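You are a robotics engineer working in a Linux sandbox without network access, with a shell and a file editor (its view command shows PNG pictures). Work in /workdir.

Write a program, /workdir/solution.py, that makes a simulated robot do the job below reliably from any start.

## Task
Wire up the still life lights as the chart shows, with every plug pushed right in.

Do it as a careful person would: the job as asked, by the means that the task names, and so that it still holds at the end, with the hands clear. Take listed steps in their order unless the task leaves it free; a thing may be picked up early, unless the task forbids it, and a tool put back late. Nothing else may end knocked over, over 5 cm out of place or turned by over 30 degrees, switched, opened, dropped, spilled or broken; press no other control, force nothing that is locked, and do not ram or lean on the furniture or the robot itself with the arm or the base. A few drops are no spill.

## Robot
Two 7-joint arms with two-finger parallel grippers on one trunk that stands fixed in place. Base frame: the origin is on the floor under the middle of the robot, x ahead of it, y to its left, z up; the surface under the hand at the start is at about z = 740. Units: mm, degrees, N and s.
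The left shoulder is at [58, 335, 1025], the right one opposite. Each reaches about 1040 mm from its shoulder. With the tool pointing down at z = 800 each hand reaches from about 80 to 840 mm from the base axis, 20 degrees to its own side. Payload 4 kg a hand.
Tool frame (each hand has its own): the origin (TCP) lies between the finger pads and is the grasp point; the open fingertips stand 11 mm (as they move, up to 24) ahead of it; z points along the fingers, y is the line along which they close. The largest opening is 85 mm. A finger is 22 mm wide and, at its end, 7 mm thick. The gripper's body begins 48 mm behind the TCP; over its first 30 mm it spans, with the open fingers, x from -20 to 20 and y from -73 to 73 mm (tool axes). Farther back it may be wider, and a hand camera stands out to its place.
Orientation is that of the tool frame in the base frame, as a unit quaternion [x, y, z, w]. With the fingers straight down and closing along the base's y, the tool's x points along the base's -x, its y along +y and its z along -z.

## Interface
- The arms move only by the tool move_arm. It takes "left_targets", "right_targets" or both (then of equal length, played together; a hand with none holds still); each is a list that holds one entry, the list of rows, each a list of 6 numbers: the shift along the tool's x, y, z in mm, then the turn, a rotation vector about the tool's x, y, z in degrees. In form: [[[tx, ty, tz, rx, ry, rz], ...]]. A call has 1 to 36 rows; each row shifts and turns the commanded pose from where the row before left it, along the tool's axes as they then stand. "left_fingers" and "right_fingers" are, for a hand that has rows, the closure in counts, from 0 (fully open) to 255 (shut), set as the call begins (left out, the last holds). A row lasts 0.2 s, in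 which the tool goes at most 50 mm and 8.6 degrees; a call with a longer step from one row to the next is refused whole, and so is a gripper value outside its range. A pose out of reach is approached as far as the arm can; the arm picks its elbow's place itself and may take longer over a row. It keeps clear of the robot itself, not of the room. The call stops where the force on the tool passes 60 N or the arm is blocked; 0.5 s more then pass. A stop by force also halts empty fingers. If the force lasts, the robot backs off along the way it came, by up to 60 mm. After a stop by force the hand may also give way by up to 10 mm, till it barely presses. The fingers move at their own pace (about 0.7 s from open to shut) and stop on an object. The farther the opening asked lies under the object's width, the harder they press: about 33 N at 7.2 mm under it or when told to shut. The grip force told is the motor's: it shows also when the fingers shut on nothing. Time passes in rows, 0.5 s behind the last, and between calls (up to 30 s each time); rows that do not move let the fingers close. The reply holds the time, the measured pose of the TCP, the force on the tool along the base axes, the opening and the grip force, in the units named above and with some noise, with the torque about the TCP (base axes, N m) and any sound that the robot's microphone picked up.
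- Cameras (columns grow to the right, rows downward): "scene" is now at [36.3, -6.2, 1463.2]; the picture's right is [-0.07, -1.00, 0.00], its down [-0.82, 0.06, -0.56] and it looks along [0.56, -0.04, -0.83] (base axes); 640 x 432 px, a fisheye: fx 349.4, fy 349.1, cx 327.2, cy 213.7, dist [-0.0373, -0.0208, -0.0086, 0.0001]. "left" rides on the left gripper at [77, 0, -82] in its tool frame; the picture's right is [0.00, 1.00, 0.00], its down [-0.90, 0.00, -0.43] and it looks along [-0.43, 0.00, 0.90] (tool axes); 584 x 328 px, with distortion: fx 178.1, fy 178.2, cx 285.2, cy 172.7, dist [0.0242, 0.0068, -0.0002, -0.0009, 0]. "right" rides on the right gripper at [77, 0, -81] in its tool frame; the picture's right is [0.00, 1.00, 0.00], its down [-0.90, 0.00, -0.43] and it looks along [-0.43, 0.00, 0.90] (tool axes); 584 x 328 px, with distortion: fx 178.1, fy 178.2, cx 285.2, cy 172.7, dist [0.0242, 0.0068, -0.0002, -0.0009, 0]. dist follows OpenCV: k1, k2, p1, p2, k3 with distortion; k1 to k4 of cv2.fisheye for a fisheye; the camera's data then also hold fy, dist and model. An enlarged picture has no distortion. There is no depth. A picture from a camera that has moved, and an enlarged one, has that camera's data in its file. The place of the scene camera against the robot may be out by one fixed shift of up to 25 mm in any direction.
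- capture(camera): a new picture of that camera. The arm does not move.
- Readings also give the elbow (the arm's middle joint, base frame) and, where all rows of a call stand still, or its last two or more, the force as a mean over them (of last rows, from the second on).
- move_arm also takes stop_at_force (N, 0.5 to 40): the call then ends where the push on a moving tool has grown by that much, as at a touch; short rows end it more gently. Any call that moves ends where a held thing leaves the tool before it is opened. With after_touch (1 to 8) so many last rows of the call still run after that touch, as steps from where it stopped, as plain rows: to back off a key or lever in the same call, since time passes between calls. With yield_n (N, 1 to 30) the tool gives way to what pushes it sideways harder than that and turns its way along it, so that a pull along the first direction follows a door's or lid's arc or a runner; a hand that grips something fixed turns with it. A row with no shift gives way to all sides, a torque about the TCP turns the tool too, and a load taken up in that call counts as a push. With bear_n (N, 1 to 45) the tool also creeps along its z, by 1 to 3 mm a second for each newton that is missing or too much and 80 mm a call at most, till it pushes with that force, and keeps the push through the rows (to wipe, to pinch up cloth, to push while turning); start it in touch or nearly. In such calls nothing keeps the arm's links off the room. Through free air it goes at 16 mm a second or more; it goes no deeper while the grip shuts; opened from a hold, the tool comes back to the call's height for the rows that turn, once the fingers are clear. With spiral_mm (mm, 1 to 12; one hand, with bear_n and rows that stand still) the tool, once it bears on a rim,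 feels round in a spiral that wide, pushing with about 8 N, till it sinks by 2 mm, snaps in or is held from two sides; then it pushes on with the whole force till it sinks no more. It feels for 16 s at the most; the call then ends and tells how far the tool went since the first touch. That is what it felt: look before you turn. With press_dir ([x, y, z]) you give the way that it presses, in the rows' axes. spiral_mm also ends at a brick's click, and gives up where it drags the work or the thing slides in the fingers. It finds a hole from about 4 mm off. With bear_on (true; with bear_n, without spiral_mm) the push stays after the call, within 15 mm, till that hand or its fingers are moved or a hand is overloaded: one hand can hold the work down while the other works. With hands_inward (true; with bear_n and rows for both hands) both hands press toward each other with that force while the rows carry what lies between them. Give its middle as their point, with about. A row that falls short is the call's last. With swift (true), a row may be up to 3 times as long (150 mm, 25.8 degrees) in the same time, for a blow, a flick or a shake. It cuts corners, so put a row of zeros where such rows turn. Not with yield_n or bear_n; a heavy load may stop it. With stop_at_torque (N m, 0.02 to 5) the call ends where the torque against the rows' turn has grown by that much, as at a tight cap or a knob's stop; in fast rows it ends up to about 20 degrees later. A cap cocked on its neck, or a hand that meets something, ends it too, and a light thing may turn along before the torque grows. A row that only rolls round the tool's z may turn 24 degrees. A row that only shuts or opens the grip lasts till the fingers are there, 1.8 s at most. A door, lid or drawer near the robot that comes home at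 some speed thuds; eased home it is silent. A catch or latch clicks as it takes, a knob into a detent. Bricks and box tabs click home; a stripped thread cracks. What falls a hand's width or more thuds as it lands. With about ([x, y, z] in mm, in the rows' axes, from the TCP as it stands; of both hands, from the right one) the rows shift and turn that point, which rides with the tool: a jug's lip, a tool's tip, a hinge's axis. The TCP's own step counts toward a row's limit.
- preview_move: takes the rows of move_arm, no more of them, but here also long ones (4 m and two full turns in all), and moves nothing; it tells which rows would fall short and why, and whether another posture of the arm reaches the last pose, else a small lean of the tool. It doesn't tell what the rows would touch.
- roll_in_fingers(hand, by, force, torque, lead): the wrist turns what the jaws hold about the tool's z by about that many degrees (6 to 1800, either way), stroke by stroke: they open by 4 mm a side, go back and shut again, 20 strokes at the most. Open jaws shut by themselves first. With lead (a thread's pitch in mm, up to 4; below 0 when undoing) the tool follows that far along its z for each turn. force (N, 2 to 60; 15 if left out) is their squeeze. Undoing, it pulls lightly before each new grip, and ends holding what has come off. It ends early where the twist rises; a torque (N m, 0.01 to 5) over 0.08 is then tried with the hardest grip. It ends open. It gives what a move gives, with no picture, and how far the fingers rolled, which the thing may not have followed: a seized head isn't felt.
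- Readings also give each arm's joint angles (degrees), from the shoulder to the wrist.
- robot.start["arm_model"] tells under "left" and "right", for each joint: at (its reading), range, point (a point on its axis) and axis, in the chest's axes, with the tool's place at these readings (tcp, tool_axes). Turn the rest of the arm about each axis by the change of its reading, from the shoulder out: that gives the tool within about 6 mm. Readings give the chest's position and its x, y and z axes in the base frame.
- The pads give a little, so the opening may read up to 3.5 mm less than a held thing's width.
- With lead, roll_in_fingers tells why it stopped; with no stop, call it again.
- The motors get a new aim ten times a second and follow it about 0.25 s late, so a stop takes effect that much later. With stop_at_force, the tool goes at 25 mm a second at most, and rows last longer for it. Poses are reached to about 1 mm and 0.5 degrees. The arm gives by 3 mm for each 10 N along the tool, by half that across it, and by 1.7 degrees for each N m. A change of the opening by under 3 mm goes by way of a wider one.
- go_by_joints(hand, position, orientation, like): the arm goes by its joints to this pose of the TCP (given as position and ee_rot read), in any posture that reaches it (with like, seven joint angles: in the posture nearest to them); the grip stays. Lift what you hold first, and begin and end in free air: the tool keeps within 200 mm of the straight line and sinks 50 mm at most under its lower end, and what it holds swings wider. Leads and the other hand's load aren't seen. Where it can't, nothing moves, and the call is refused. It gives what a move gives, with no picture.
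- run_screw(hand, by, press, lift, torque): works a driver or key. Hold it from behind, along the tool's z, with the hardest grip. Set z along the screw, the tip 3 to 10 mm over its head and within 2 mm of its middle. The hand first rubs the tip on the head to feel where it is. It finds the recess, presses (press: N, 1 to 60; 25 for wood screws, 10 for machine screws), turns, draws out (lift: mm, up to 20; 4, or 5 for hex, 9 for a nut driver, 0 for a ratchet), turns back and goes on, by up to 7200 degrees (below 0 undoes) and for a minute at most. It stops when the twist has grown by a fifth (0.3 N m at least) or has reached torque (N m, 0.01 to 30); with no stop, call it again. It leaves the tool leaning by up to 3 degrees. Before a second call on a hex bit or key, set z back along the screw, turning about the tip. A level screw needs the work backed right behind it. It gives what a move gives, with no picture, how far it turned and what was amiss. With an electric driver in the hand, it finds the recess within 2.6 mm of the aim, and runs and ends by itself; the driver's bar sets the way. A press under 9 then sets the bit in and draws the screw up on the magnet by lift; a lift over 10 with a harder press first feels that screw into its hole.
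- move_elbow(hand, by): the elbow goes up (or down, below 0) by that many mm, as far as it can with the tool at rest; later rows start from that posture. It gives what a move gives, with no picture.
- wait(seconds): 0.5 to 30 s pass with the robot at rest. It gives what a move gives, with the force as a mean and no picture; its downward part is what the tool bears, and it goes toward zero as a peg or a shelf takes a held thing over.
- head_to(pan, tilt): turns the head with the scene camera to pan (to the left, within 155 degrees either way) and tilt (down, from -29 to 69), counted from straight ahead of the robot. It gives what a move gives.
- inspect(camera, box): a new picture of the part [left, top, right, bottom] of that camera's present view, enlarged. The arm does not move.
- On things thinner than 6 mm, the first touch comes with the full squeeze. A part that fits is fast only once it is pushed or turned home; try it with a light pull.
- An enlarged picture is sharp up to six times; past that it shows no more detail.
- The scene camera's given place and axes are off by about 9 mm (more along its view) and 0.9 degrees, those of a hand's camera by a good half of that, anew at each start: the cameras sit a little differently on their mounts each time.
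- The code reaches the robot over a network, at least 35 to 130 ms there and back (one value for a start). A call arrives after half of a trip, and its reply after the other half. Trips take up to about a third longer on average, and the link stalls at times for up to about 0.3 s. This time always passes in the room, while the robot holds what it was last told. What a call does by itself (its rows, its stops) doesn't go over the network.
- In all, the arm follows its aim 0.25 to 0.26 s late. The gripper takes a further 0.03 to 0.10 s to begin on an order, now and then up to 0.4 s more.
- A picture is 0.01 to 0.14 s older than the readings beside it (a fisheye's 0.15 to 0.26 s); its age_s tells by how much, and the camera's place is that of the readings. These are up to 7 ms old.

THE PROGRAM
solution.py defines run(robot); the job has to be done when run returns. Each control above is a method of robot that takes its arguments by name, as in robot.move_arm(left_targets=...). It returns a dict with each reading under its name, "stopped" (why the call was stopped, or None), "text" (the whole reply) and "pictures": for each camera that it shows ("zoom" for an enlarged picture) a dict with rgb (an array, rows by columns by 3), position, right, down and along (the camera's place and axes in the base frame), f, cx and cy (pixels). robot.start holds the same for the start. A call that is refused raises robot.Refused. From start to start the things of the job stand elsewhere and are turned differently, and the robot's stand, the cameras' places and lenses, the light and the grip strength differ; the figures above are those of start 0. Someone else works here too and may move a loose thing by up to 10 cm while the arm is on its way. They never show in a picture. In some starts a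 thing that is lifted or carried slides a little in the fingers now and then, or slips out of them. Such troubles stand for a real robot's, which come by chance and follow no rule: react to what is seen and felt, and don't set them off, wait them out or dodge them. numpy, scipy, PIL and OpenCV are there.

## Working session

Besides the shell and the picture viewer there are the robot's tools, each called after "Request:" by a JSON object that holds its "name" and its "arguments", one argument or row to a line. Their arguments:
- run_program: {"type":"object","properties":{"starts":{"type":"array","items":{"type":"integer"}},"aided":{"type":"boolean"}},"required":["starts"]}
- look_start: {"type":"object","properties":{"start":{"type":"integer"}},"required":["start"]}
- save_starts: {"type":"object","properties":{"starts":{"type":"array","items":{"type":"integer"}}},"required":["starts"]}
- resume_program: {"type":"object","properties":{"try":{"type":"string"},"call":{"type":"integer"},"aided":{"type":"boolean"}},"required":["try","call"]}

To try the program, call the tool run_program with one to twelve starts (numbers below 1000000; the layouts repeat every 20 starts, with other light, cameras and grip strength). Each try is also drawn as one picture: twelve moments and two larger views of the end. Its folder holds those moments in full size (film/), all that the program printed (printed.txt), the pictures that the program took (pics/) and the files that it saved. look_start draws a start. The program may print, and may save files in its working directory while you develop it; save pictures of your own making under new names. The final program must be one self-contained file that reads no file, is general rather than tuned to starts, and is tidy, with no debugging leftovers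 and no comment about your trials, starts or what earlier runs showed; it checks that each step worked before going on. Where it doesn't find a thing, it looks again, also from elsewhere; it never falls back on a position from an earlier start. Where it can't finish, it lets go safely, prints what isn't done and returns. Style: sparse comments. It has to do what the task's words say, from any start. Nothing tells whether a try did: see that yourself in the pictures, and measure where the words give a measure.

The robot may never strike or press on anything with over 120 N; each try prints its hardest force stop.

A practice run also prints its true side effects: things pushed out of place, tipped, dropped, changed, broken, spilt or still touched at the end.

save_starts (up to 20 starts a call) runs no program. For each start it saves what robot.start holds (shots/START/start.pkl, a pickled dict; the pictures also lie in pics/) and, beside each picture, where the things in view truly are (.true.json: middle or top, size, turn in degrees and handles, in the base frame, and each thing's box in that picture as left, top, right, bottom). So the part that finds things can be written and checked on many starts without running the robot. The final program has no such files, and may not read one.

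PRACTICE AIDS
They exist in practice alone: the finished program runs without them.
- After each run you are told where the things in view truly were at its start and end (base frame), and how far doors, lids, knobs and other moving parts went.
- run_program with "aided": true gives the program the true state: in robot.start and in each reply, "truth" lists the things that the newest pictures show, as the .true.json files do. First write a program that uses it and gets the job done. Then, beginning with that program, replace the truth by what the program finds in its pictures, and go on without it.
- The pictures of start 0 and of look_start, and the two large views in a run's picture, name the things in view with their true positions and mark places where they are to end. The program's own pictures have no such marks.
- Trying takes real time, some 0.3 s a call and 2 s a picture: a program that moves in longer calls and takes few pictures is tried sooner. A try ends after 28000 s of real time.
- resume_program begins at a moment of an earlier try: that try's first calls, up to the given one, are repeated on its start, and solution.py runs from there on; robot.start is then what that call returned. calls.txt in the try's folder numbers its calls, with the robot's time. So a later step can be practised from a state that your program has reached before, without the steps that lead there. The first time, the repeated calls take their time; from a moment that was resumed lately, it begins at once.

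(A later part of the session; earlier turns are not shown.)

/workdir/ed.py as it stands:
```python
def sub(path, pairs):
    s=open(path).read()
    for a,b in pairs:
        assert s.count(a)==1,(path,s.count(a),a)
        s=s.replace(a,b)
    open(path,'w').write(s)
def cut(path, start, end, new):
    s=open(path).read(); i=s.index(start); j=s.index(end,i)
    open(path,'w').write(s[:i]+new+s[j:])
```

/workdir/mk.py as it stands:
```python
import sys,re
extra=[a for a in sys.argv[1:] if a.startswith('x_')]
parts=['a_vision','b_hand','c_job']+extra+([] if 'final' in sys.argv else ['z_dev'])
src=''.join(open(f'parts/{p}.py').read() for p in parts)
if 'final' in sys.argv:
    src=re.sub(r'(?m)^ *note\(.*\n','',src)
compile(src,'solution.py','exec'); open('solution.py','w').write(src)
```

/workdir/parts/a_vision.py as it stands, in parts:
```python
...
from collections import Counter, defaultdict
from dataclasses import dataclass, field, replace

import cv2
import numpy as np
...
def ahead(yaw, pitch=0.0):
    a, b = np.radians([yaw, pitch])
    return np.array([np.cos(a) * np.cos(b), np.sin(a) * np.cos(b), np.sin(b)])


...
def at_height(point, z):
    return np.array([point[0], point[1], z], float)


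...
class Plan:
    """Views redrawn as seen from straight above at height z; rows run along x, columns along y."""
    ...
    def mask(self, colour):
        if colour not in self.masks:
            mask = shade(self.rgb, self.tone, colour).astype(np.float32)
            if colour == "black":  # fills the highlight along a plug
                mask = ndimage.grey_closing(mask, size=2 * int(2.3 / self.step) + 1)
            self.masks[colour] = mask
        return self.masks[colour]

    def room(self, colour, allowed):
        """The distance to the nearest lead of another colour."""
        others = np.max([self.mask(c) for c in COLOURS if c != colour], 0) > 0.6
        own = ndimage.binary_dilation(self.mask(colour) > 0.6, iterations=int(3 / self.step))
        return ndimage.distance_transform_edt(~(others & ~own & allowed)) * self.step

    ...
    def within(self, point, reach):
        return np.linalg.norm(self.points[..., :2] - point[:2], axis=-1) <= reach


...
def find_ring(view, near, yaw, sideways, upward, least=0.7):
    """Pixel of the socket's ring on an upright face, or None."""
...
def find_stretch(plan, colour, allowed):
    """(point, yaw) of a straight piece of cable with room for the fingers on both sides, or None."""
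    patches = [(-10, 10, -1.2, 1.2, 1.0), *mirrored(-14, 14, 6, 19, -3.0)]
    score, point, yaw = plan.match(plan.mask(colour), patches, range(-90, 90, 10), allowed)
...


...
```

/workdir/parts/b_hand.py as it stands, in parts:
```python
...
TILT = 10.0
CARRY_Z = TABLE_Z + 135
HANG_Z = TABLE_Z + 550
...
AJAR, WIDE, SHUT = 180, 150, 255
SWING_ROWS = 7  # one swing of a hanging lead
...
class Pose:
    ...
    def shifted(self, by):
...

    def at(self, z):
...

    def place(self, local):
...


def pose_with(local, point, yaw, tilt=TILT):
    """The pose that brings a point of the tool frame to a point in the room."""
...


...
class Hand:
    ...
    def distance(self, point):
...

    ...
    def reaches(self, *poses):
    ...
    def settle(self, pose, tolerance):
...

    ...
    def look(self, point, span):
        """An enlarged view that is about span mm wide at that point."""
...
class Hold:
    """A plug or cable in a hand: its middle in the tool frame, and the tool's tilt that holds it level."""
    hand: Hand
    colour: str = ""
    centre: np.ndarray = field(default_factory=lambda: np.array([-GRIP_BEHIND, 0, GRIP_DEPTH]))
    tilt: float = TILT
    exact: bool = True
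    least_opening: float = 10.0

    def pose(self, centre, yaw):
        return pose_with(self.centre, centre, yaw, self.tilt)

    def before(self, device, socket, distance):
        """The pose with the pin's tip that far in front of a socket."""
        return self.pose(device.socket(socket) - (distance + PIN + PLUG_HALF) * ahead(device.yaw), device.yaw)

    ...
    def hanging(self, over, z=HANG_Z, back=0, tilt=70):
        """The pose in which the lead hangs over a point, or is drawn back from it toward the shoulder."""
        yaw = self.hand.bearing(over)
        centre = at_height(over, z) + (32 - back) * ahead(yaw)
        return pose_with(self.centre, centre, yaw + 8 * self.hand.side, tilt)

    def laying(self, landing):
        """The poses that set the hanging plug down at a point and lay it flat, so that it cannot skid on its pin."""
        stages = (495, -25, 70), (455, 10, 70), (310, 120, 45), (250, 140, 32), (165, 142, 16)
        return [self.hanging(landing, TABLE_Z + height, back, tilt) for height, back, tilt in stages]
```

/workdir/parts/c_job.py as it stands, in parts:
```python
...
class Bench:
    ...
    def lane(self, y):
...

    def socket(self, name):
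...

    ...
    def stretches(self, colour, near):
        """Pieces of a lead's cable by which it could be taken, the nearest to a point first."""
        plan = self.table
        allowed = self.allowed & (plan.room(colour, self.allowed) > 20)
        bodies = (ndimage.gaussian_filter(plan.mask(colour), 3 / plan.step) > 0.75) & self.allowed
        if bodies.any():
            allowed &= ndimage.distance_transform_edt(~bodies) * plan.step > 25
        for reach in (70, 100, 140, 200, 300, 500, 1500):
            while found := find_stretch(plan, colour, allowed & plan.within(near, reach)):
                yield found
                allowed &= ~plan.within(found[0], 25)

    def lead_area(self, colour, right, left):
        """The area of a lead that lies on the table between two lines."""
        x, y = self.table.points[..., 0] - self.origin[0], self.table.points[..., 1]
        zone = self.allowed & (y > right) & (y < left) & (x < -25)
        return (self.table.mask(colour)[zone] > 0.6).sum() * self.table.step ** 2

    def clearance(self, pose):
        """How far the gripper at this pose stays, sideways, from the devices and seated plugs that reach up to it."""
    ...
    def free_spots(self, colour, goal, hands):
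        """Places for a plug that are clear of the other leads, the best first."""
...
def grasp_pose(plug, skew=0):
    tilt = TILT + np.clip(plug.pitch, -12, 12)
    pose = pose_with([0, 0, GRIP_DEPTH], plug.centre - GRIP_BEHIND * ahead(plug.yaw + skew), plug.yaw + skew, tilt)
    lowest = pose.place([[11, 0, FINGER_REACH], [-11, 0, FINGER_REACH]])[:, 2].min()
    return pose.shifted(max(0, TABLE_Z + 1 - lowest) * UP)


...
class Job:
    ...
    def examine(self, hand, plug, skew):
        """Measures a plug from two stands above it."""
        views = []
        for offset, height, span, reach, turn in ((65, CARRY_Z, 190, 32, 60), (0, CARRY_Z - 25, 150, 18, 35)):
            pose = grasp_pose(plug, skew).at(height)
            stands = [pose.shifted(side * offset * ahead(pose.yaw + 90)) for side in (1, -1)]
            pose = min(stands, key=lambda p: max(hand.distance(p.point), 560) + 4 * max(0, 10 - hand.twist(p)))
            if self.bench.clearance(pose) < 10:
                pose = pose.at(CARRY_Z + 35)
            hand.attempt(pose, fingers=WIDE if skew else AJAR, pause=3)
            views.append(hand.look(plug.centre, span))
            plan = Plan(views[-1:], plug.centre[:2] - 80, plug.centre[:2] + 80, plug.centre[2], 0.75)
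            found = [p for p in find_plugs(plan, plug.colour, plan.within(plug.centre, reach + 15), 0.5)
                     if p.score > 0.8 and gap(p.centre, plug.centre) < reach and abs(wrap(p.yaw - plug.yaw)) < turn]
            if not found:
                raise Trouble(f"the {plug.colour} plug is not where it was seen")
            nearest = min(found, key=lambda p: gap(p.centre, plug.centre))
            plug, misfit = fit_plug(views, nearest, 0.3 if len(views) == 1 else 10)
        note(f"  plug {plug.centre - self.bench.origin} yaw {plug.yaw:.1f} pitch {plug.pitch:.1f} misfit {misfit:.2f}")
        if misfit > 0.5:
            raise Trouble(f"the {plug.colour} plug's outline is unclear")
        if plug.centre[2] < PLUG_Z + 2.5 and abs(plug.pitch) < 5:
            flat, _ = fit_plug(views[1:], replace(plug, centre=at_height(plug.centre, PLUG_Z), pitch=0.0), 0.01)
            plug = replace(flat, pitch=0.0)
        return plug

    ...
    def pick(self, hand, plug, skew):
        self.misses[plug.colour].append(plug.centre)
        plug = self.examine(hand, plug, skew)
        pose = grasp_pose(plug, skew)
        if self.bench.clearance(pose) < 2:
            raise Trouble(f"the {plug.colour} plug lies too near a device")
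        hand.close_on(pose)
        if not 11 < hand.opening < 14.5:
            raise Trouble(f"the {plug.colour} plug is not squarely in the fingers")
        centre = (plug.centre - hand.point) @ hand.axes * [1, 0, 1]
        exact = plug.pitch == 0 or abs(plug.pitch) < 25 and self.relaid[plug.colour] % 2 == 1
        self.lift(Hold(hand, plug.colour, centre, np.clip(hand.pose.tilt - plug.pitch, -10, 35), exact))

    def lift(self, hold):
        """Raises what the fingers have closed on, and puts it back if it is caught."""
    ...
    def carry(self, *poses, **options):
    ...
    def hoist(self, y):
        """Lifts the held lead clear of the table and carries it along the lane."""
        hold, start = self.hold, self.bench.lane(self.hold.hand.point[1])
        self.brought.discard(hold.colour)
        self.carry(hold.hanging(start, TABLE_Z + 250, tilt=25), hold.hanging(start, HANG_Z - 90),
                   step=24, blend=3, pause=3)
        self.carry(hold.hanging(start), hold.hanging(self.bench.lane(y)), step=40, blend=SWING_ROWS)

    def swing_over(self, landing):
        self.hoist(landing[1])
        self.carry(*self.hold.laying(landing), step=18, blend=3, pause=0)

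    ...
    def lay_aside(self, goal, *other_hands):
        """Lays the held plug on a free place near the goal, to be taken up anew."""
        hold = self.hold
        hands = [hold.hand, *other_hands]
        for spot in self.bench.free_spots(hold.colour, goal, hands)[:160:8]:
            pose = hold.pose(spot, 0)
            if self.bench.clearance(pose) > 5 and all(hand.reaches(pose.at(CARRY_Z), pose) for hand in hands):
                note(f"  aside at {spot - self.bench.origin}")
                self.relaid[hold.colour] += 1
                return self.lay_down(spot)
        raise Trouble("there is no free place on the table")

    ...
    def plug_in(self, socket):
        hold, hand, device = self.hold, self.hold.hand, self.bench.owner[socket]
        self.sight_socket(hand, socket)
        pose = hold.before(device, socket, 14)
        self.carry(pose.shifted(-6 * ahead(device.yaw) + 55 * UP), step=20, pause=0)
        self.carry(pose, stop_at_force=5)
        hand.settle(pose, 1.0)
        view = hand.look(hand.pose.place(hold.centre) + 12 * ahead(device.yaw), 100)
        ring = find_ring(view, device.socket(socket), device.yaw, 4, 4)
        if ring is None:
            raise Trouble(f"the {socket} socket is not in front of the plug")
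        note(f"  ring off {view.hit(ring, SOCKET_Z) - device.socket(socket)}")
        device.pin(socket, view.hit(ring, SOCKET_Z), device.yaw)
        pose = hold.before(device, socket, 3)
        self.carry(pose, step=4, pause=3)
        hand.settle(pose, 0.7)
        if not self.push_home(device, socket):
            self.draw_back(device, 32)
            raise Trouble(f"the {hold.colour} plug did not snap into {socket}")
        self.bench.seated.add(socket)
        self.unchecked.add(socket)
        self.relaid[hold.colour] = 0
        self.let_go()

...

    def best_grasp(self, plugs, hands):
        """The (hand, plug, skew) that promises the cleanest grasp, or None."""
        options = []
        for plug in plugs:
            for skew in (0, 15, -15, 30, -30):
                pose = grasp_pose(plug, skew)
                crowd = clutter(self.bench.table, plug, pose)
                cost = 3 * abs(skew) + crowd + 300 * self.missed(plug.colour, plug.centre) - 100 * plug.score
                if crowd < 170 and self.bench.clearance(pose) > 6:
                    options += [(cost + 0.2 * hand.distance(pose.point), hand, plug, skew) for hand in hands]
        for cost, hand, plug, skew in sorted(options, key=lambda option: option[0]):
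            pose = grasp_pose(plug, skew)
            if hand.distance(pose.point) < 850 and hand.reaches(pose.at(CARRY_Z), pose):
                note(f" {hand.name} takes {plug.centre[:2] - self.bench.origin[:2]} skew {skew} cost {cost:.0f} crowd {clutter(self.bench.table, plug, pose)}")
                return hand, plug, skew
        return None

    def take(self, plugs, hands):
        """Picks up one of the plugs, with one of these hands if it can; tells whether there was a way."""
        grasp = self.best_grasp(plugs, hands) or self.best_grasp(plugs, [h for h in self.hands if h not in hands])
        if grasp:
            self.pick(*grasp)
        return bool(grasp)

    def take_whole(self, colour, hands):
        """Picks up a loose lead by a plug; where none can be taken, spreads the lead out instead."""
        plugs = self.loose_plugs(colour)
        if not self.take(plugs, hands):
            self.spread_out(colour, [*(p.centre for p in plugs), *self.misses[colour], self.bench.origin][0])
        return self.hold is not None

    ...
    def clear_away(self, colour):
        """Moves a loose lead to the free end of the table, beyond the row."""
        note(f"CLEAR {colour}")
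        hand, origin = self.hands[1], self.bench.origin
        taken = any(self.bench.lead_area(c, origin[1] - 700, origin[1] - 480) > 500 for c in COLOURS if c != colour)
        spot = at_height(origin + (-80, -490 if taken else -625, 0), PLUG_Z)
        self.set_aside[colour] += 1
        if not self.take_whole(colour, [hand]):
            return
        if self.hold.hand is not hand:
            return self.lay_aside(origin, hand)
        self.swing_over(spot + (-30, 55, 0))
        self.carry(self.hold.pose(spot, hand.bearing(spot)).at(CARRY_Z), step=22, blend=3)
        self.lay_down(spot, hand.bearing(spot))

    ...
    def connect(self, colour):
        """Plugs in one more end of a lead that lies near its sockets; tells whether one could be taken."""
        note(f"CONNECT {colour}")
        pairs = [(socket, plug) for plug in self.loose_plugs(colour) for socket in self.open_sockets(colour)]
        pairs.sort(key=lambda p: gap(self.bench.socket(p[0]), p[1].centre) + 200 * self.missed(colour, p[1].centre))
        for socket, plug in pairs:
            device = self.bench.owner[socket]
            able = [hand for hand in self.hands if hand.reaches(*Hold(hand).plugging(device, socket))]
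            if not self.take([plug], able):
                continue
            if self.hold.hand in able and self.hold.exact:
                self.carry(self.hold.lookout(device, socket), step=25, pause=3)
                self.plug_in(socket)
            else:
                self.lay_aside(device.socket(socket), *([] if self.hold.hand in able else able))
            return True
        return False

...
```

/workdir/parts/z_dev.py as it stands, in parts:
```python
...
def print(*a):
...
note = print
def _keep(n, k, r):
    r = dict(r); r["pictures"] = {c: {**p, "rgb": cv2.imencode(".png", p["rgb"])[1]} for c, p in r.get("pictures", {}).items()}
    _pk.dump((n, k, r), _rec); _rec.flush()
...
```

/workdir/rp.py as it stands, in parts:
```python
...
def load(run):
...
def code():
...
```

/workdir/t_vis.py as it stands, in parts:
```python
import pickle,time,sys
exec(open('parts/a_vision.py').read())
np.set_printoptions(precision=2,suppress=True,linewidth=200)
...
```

```bash
cd /workdir && python - <<'E'
from ed import *
sub('parts/b_hand.py',[
('''    """A plug or cable in a hand: its middle in the tool frame, and the tool's tilt that holds it level."""''',
 '''    """A plug or cable in a hand: its middle in the tool frame, and the tool's tilt and turn against it."""'''),
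('''    exact: bool = True
    least_opening''','''    turn: float = 0.0
    exact: bool = True
    least_opening'''),
("return pose_with(self.centre, centre, yaw, self.tilt)","return pose_with(self.centre, centre, yaw + self.turn, self.tilt)"),
('''        centre = at_height(over, z) + (32 - back) * ahead(yaw)
''','''        centre = at_height(over, z) + (36 - back) * ahead(yaw)
        tilt = min(tilt, np.interp(self.hand.distance(centre), (730, 880), (55, 70)))  # keeps the wrist bent
'''),
("(310, 120, 45), (250, 140, 32)","(310, 120, 42), (250, 140, 30)"),
])
sub('parts/c_job.py',[
('''        allowed = self.allowed & (plan.room(colour, self.allowed) > 20)
        bodies''','''        room, allowed = plan.room(colour, self.allowed), self.allowed.copy()
        bodies'''),
('''        for reach in (70, 100, 140, 200, 300, 500, 1500):
            while found := find_stretch(plan, colour, allowed & plan.within(near, reach)):
                yield found
                allowed &= ~plan.within(found[0], 25)
''','''        for least, reach in product((20, 10), (70, 100, 140, 200, 300, 500, 1500)):
            while found := find_stretch(plan, colour, allowed & (room > least) & plan.within(near, reach)):
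                yield found
                allowed &= ~plan.within(found[0], 25)

    def crosses_another(self, colour):
        own = (self.table.mask(colour) > 0.6) & self.allowed
        return (self.table.room(colour, self.allowed)[own] < 5).sum() > 8
'''),
("    tilt = TILT + np.clip(plug.pitch, -12, 12)\n","    tilt = TILT + np.clip(plug.pitch * ahead(skew)[0], -12, 12)\n"),
("fingers=WIDE if skew else AJAR","fingers=WIDE if skew % 180 else AJAR"),
('''        self.lift(Hold(hand, plug.colour, centre, np.clip(hand.pose.tilt - plug.pitch, -10, 35), exact))
''','''        tilt = np.clip(hand.pose.tilt - plug.pitch * ahead(skew)[0], -10, 35)
        self.lift(Hold(hand, plug.colour, centre, tilt, 180 * round(skew / 180), exact))
'''),
('''        self.carry(hold.hanging(start), hold.hanging(self.bench.lane(y)), step=40, blend=SWING_ROWS)
''','''        way, top = [hold.hanging(start), hold.hanging(self.bench.lane(y))], hold.hanging(start, HANG_Z + 130)
        if self.bench.crosses_another(hold.colour) and hold.hand.reaches(top):  # lets a hooked lead slide off
            note("  high")
            self.carry(top, step=24, blend=SWING_ROWS, pause=3)
            way.pop(0)
        self.carry(*way, step=40, blend=SWING_ROWS)
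'''),
('''        hands = [hold.hand, *other_hands]
        for spot in self.bench.free_spots(hold.colour, goal, hands)[:160:8]:
            pose = hold.pose(spot, 0)
            if self.bench.clearance(pose) > 5 and all(hand.reaches(pose.at(CARRY_Z), pose) for hand in hands):
''','''        holds = [hold, *map(Hold, other_hands)]
        spots = self.bench.free_spots(hold.colour, goal, [h.hand for h in holds])[::8]
        for spot in [spot for spot in spots if self.bench.clearance(hold.pose(spot, 0)) > 5][:20]:
            if all(h.hand.reaches(h.pose(spot, 0).at(CARRY_Z), h.pose(spot, 0)) for h in holds):
'''),
('''        hand.settle(pose, 1.0)
        view = hand.look(hand.pose.place(hold.centre) + 12 * ahead(device.yaw), 100)
        ring = find_ring(view, device.socket(socket), device.yaw, 4, 4)
        if ring is None:
            raise''','''        for aside in (0, 2.5, -2.5):
            hand.settle(pose.shifted(aside * ahead(device.yaw + 90)), 1.0)
            view = hand.look(hand.pose.place(hold.centre) + 12 * ahead(device.yaw), 100)
            ring = find_ring(view, device.socket(socket), device.yaw, 5, 4)
            if ring is not None:
                break
        else:
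            raise'''),
('''    def best_grasp(self, plugs, hands):''','''    def best_grasp(self, plugs, hands, turn=0):'''),
('''                pose = grasp_pose(plug, skew)
                crowd''','''                pose = grasp_pose(plug, turn + skew)
                crowd'''),
("hand, plug, skew) for hand in hands]","hand, plug, turn + skew) for hand in hands]"),
('''        """Picks up one of the plugs, with one of these hands if it can; tells whether there was a way."""
        grasp = self.best_grasp(plugs, hands) or self.best_grasp(plugs, [h for h in self.hands if h not in hands])
        if grasp:
            self.pick(*grasp)
        return bool(grasp)
''','''        """Picks up one of the plugs, with one of these hands if it can; tells whether there was a way.

        A plug that can only be taken from its pin's side is turned round and laid down again.
        """
        grasp = (self.best_grasp(plugs, hands) or self.best_grasp(plugs, [h for h in self.hands if h not in hands])
                 or self.best_grasp(plugs, self.hands, 180))
        if grasp:
            self.pick(*grasp)
            if self.hold.turn:
                self.lay_aside(self.hold.hand.point)
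        return bool(grasp)
'''),
('''        self.set_aside[colour] += 1
        if not self.take_whole''','''        spot[0] = max(spot[0], hand.shoulder[0] + 425)
        self.set_aside[colour] += 1
        if not self.take_whole'''),
('''                continue
            if self.hold.hand in able and self.hold.exact:''','''                continue
            if self.hold is None:
                return True
            if self.hold.hand in able and self.hold.exact:'''),
])
sub('parts/a_vision.py',[("from dataclasses import dataclass, field, replace\n","from dataclasses import dataclass, field, replace\nfrom itertools import product\n")])
E
cat > t19.py <<'E'
from rp import *
m=code(); m.note=lambda *a:None
P=pickle.load(open('tmp/plans.pkl','rb'))
for lay,(rgb,low,tone,allowed) in P.items():
    p=m.Plan.__new__(m.Plan); p.rgb=rgb.astype(np.float32)+.5; p.tone=tone; p.low=low; p.step=1; p.masks={}
    print(lay,{c[:3]:int((p.room(c,allowed)[(p.mask(c)>.6)&allowed]<5).sum()) for c in ('green','white','black','yellow')},end=' | ' if lay%2==0 else '\n')
E
python t19.py; python mk.py
```

```text
0 {'gre': 41, 'whi': 76, 'bla': 22, 'yel': 23} | 1 {'gre': 0, 'whi': 21, 'bla': 43, 'yel': 59}
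2 {'gre': 0, 'whi': 73, 'bla': 48, 'yel': 15} | 3 {'gre': 0, 'whi': 19, 'bla': 39, 'yel': 56}
4 {'gre': 23, 'whi': 84, 'bla': 96, 'yel': 71} | 5 {'gre': 0, 'whi': 39, 'bla': 26, 'yel': 32}
6 {'gre': 0, 'whi': 12, 'bla': 50, 'yel': 61} | 7 {'gre': 0, 'whi': 67, 'bla': 84, 'yel': 51}
8 {'gre': 88, 'whi': 115, 'bla': 22, 'yel': 8} | 9 {'gre': 55, 'whi': 138, 'bla': 69, 'yel': 27}
10 {'gre': 63, 'whi': 88, 'bla': 77, 'yel': 78} | 11 {'gre': 38, 'whi': 107, 'bla': 78, 'yel': 56}
12 {'gre': 35, 'whi': 30, 'bla': 7, 'yel': 19} | 13 {'gre': 50, 'whi': 108, 'bla': 38, 'yel': 22}
14 {'gre': 60, 'whi': 134, 'bla': 73, 'yel': 19} | 15 {'gre': 8, 'whi': 96, 'bla': 81, 'yel': 40}
16 {'gre': 29, 'whi': 83, 'bla': 52, 'yel': 29} | 17 {'gre': 211, 'whi': 254, 'bla': 13, 'yel': 9}
18 {'gre': 31, 'whi': 91, 'bla': 103, 'yel': 50} | 19 {'gre': 6, 'whi': 72, 'bla': 62, 'yel': 30}
```

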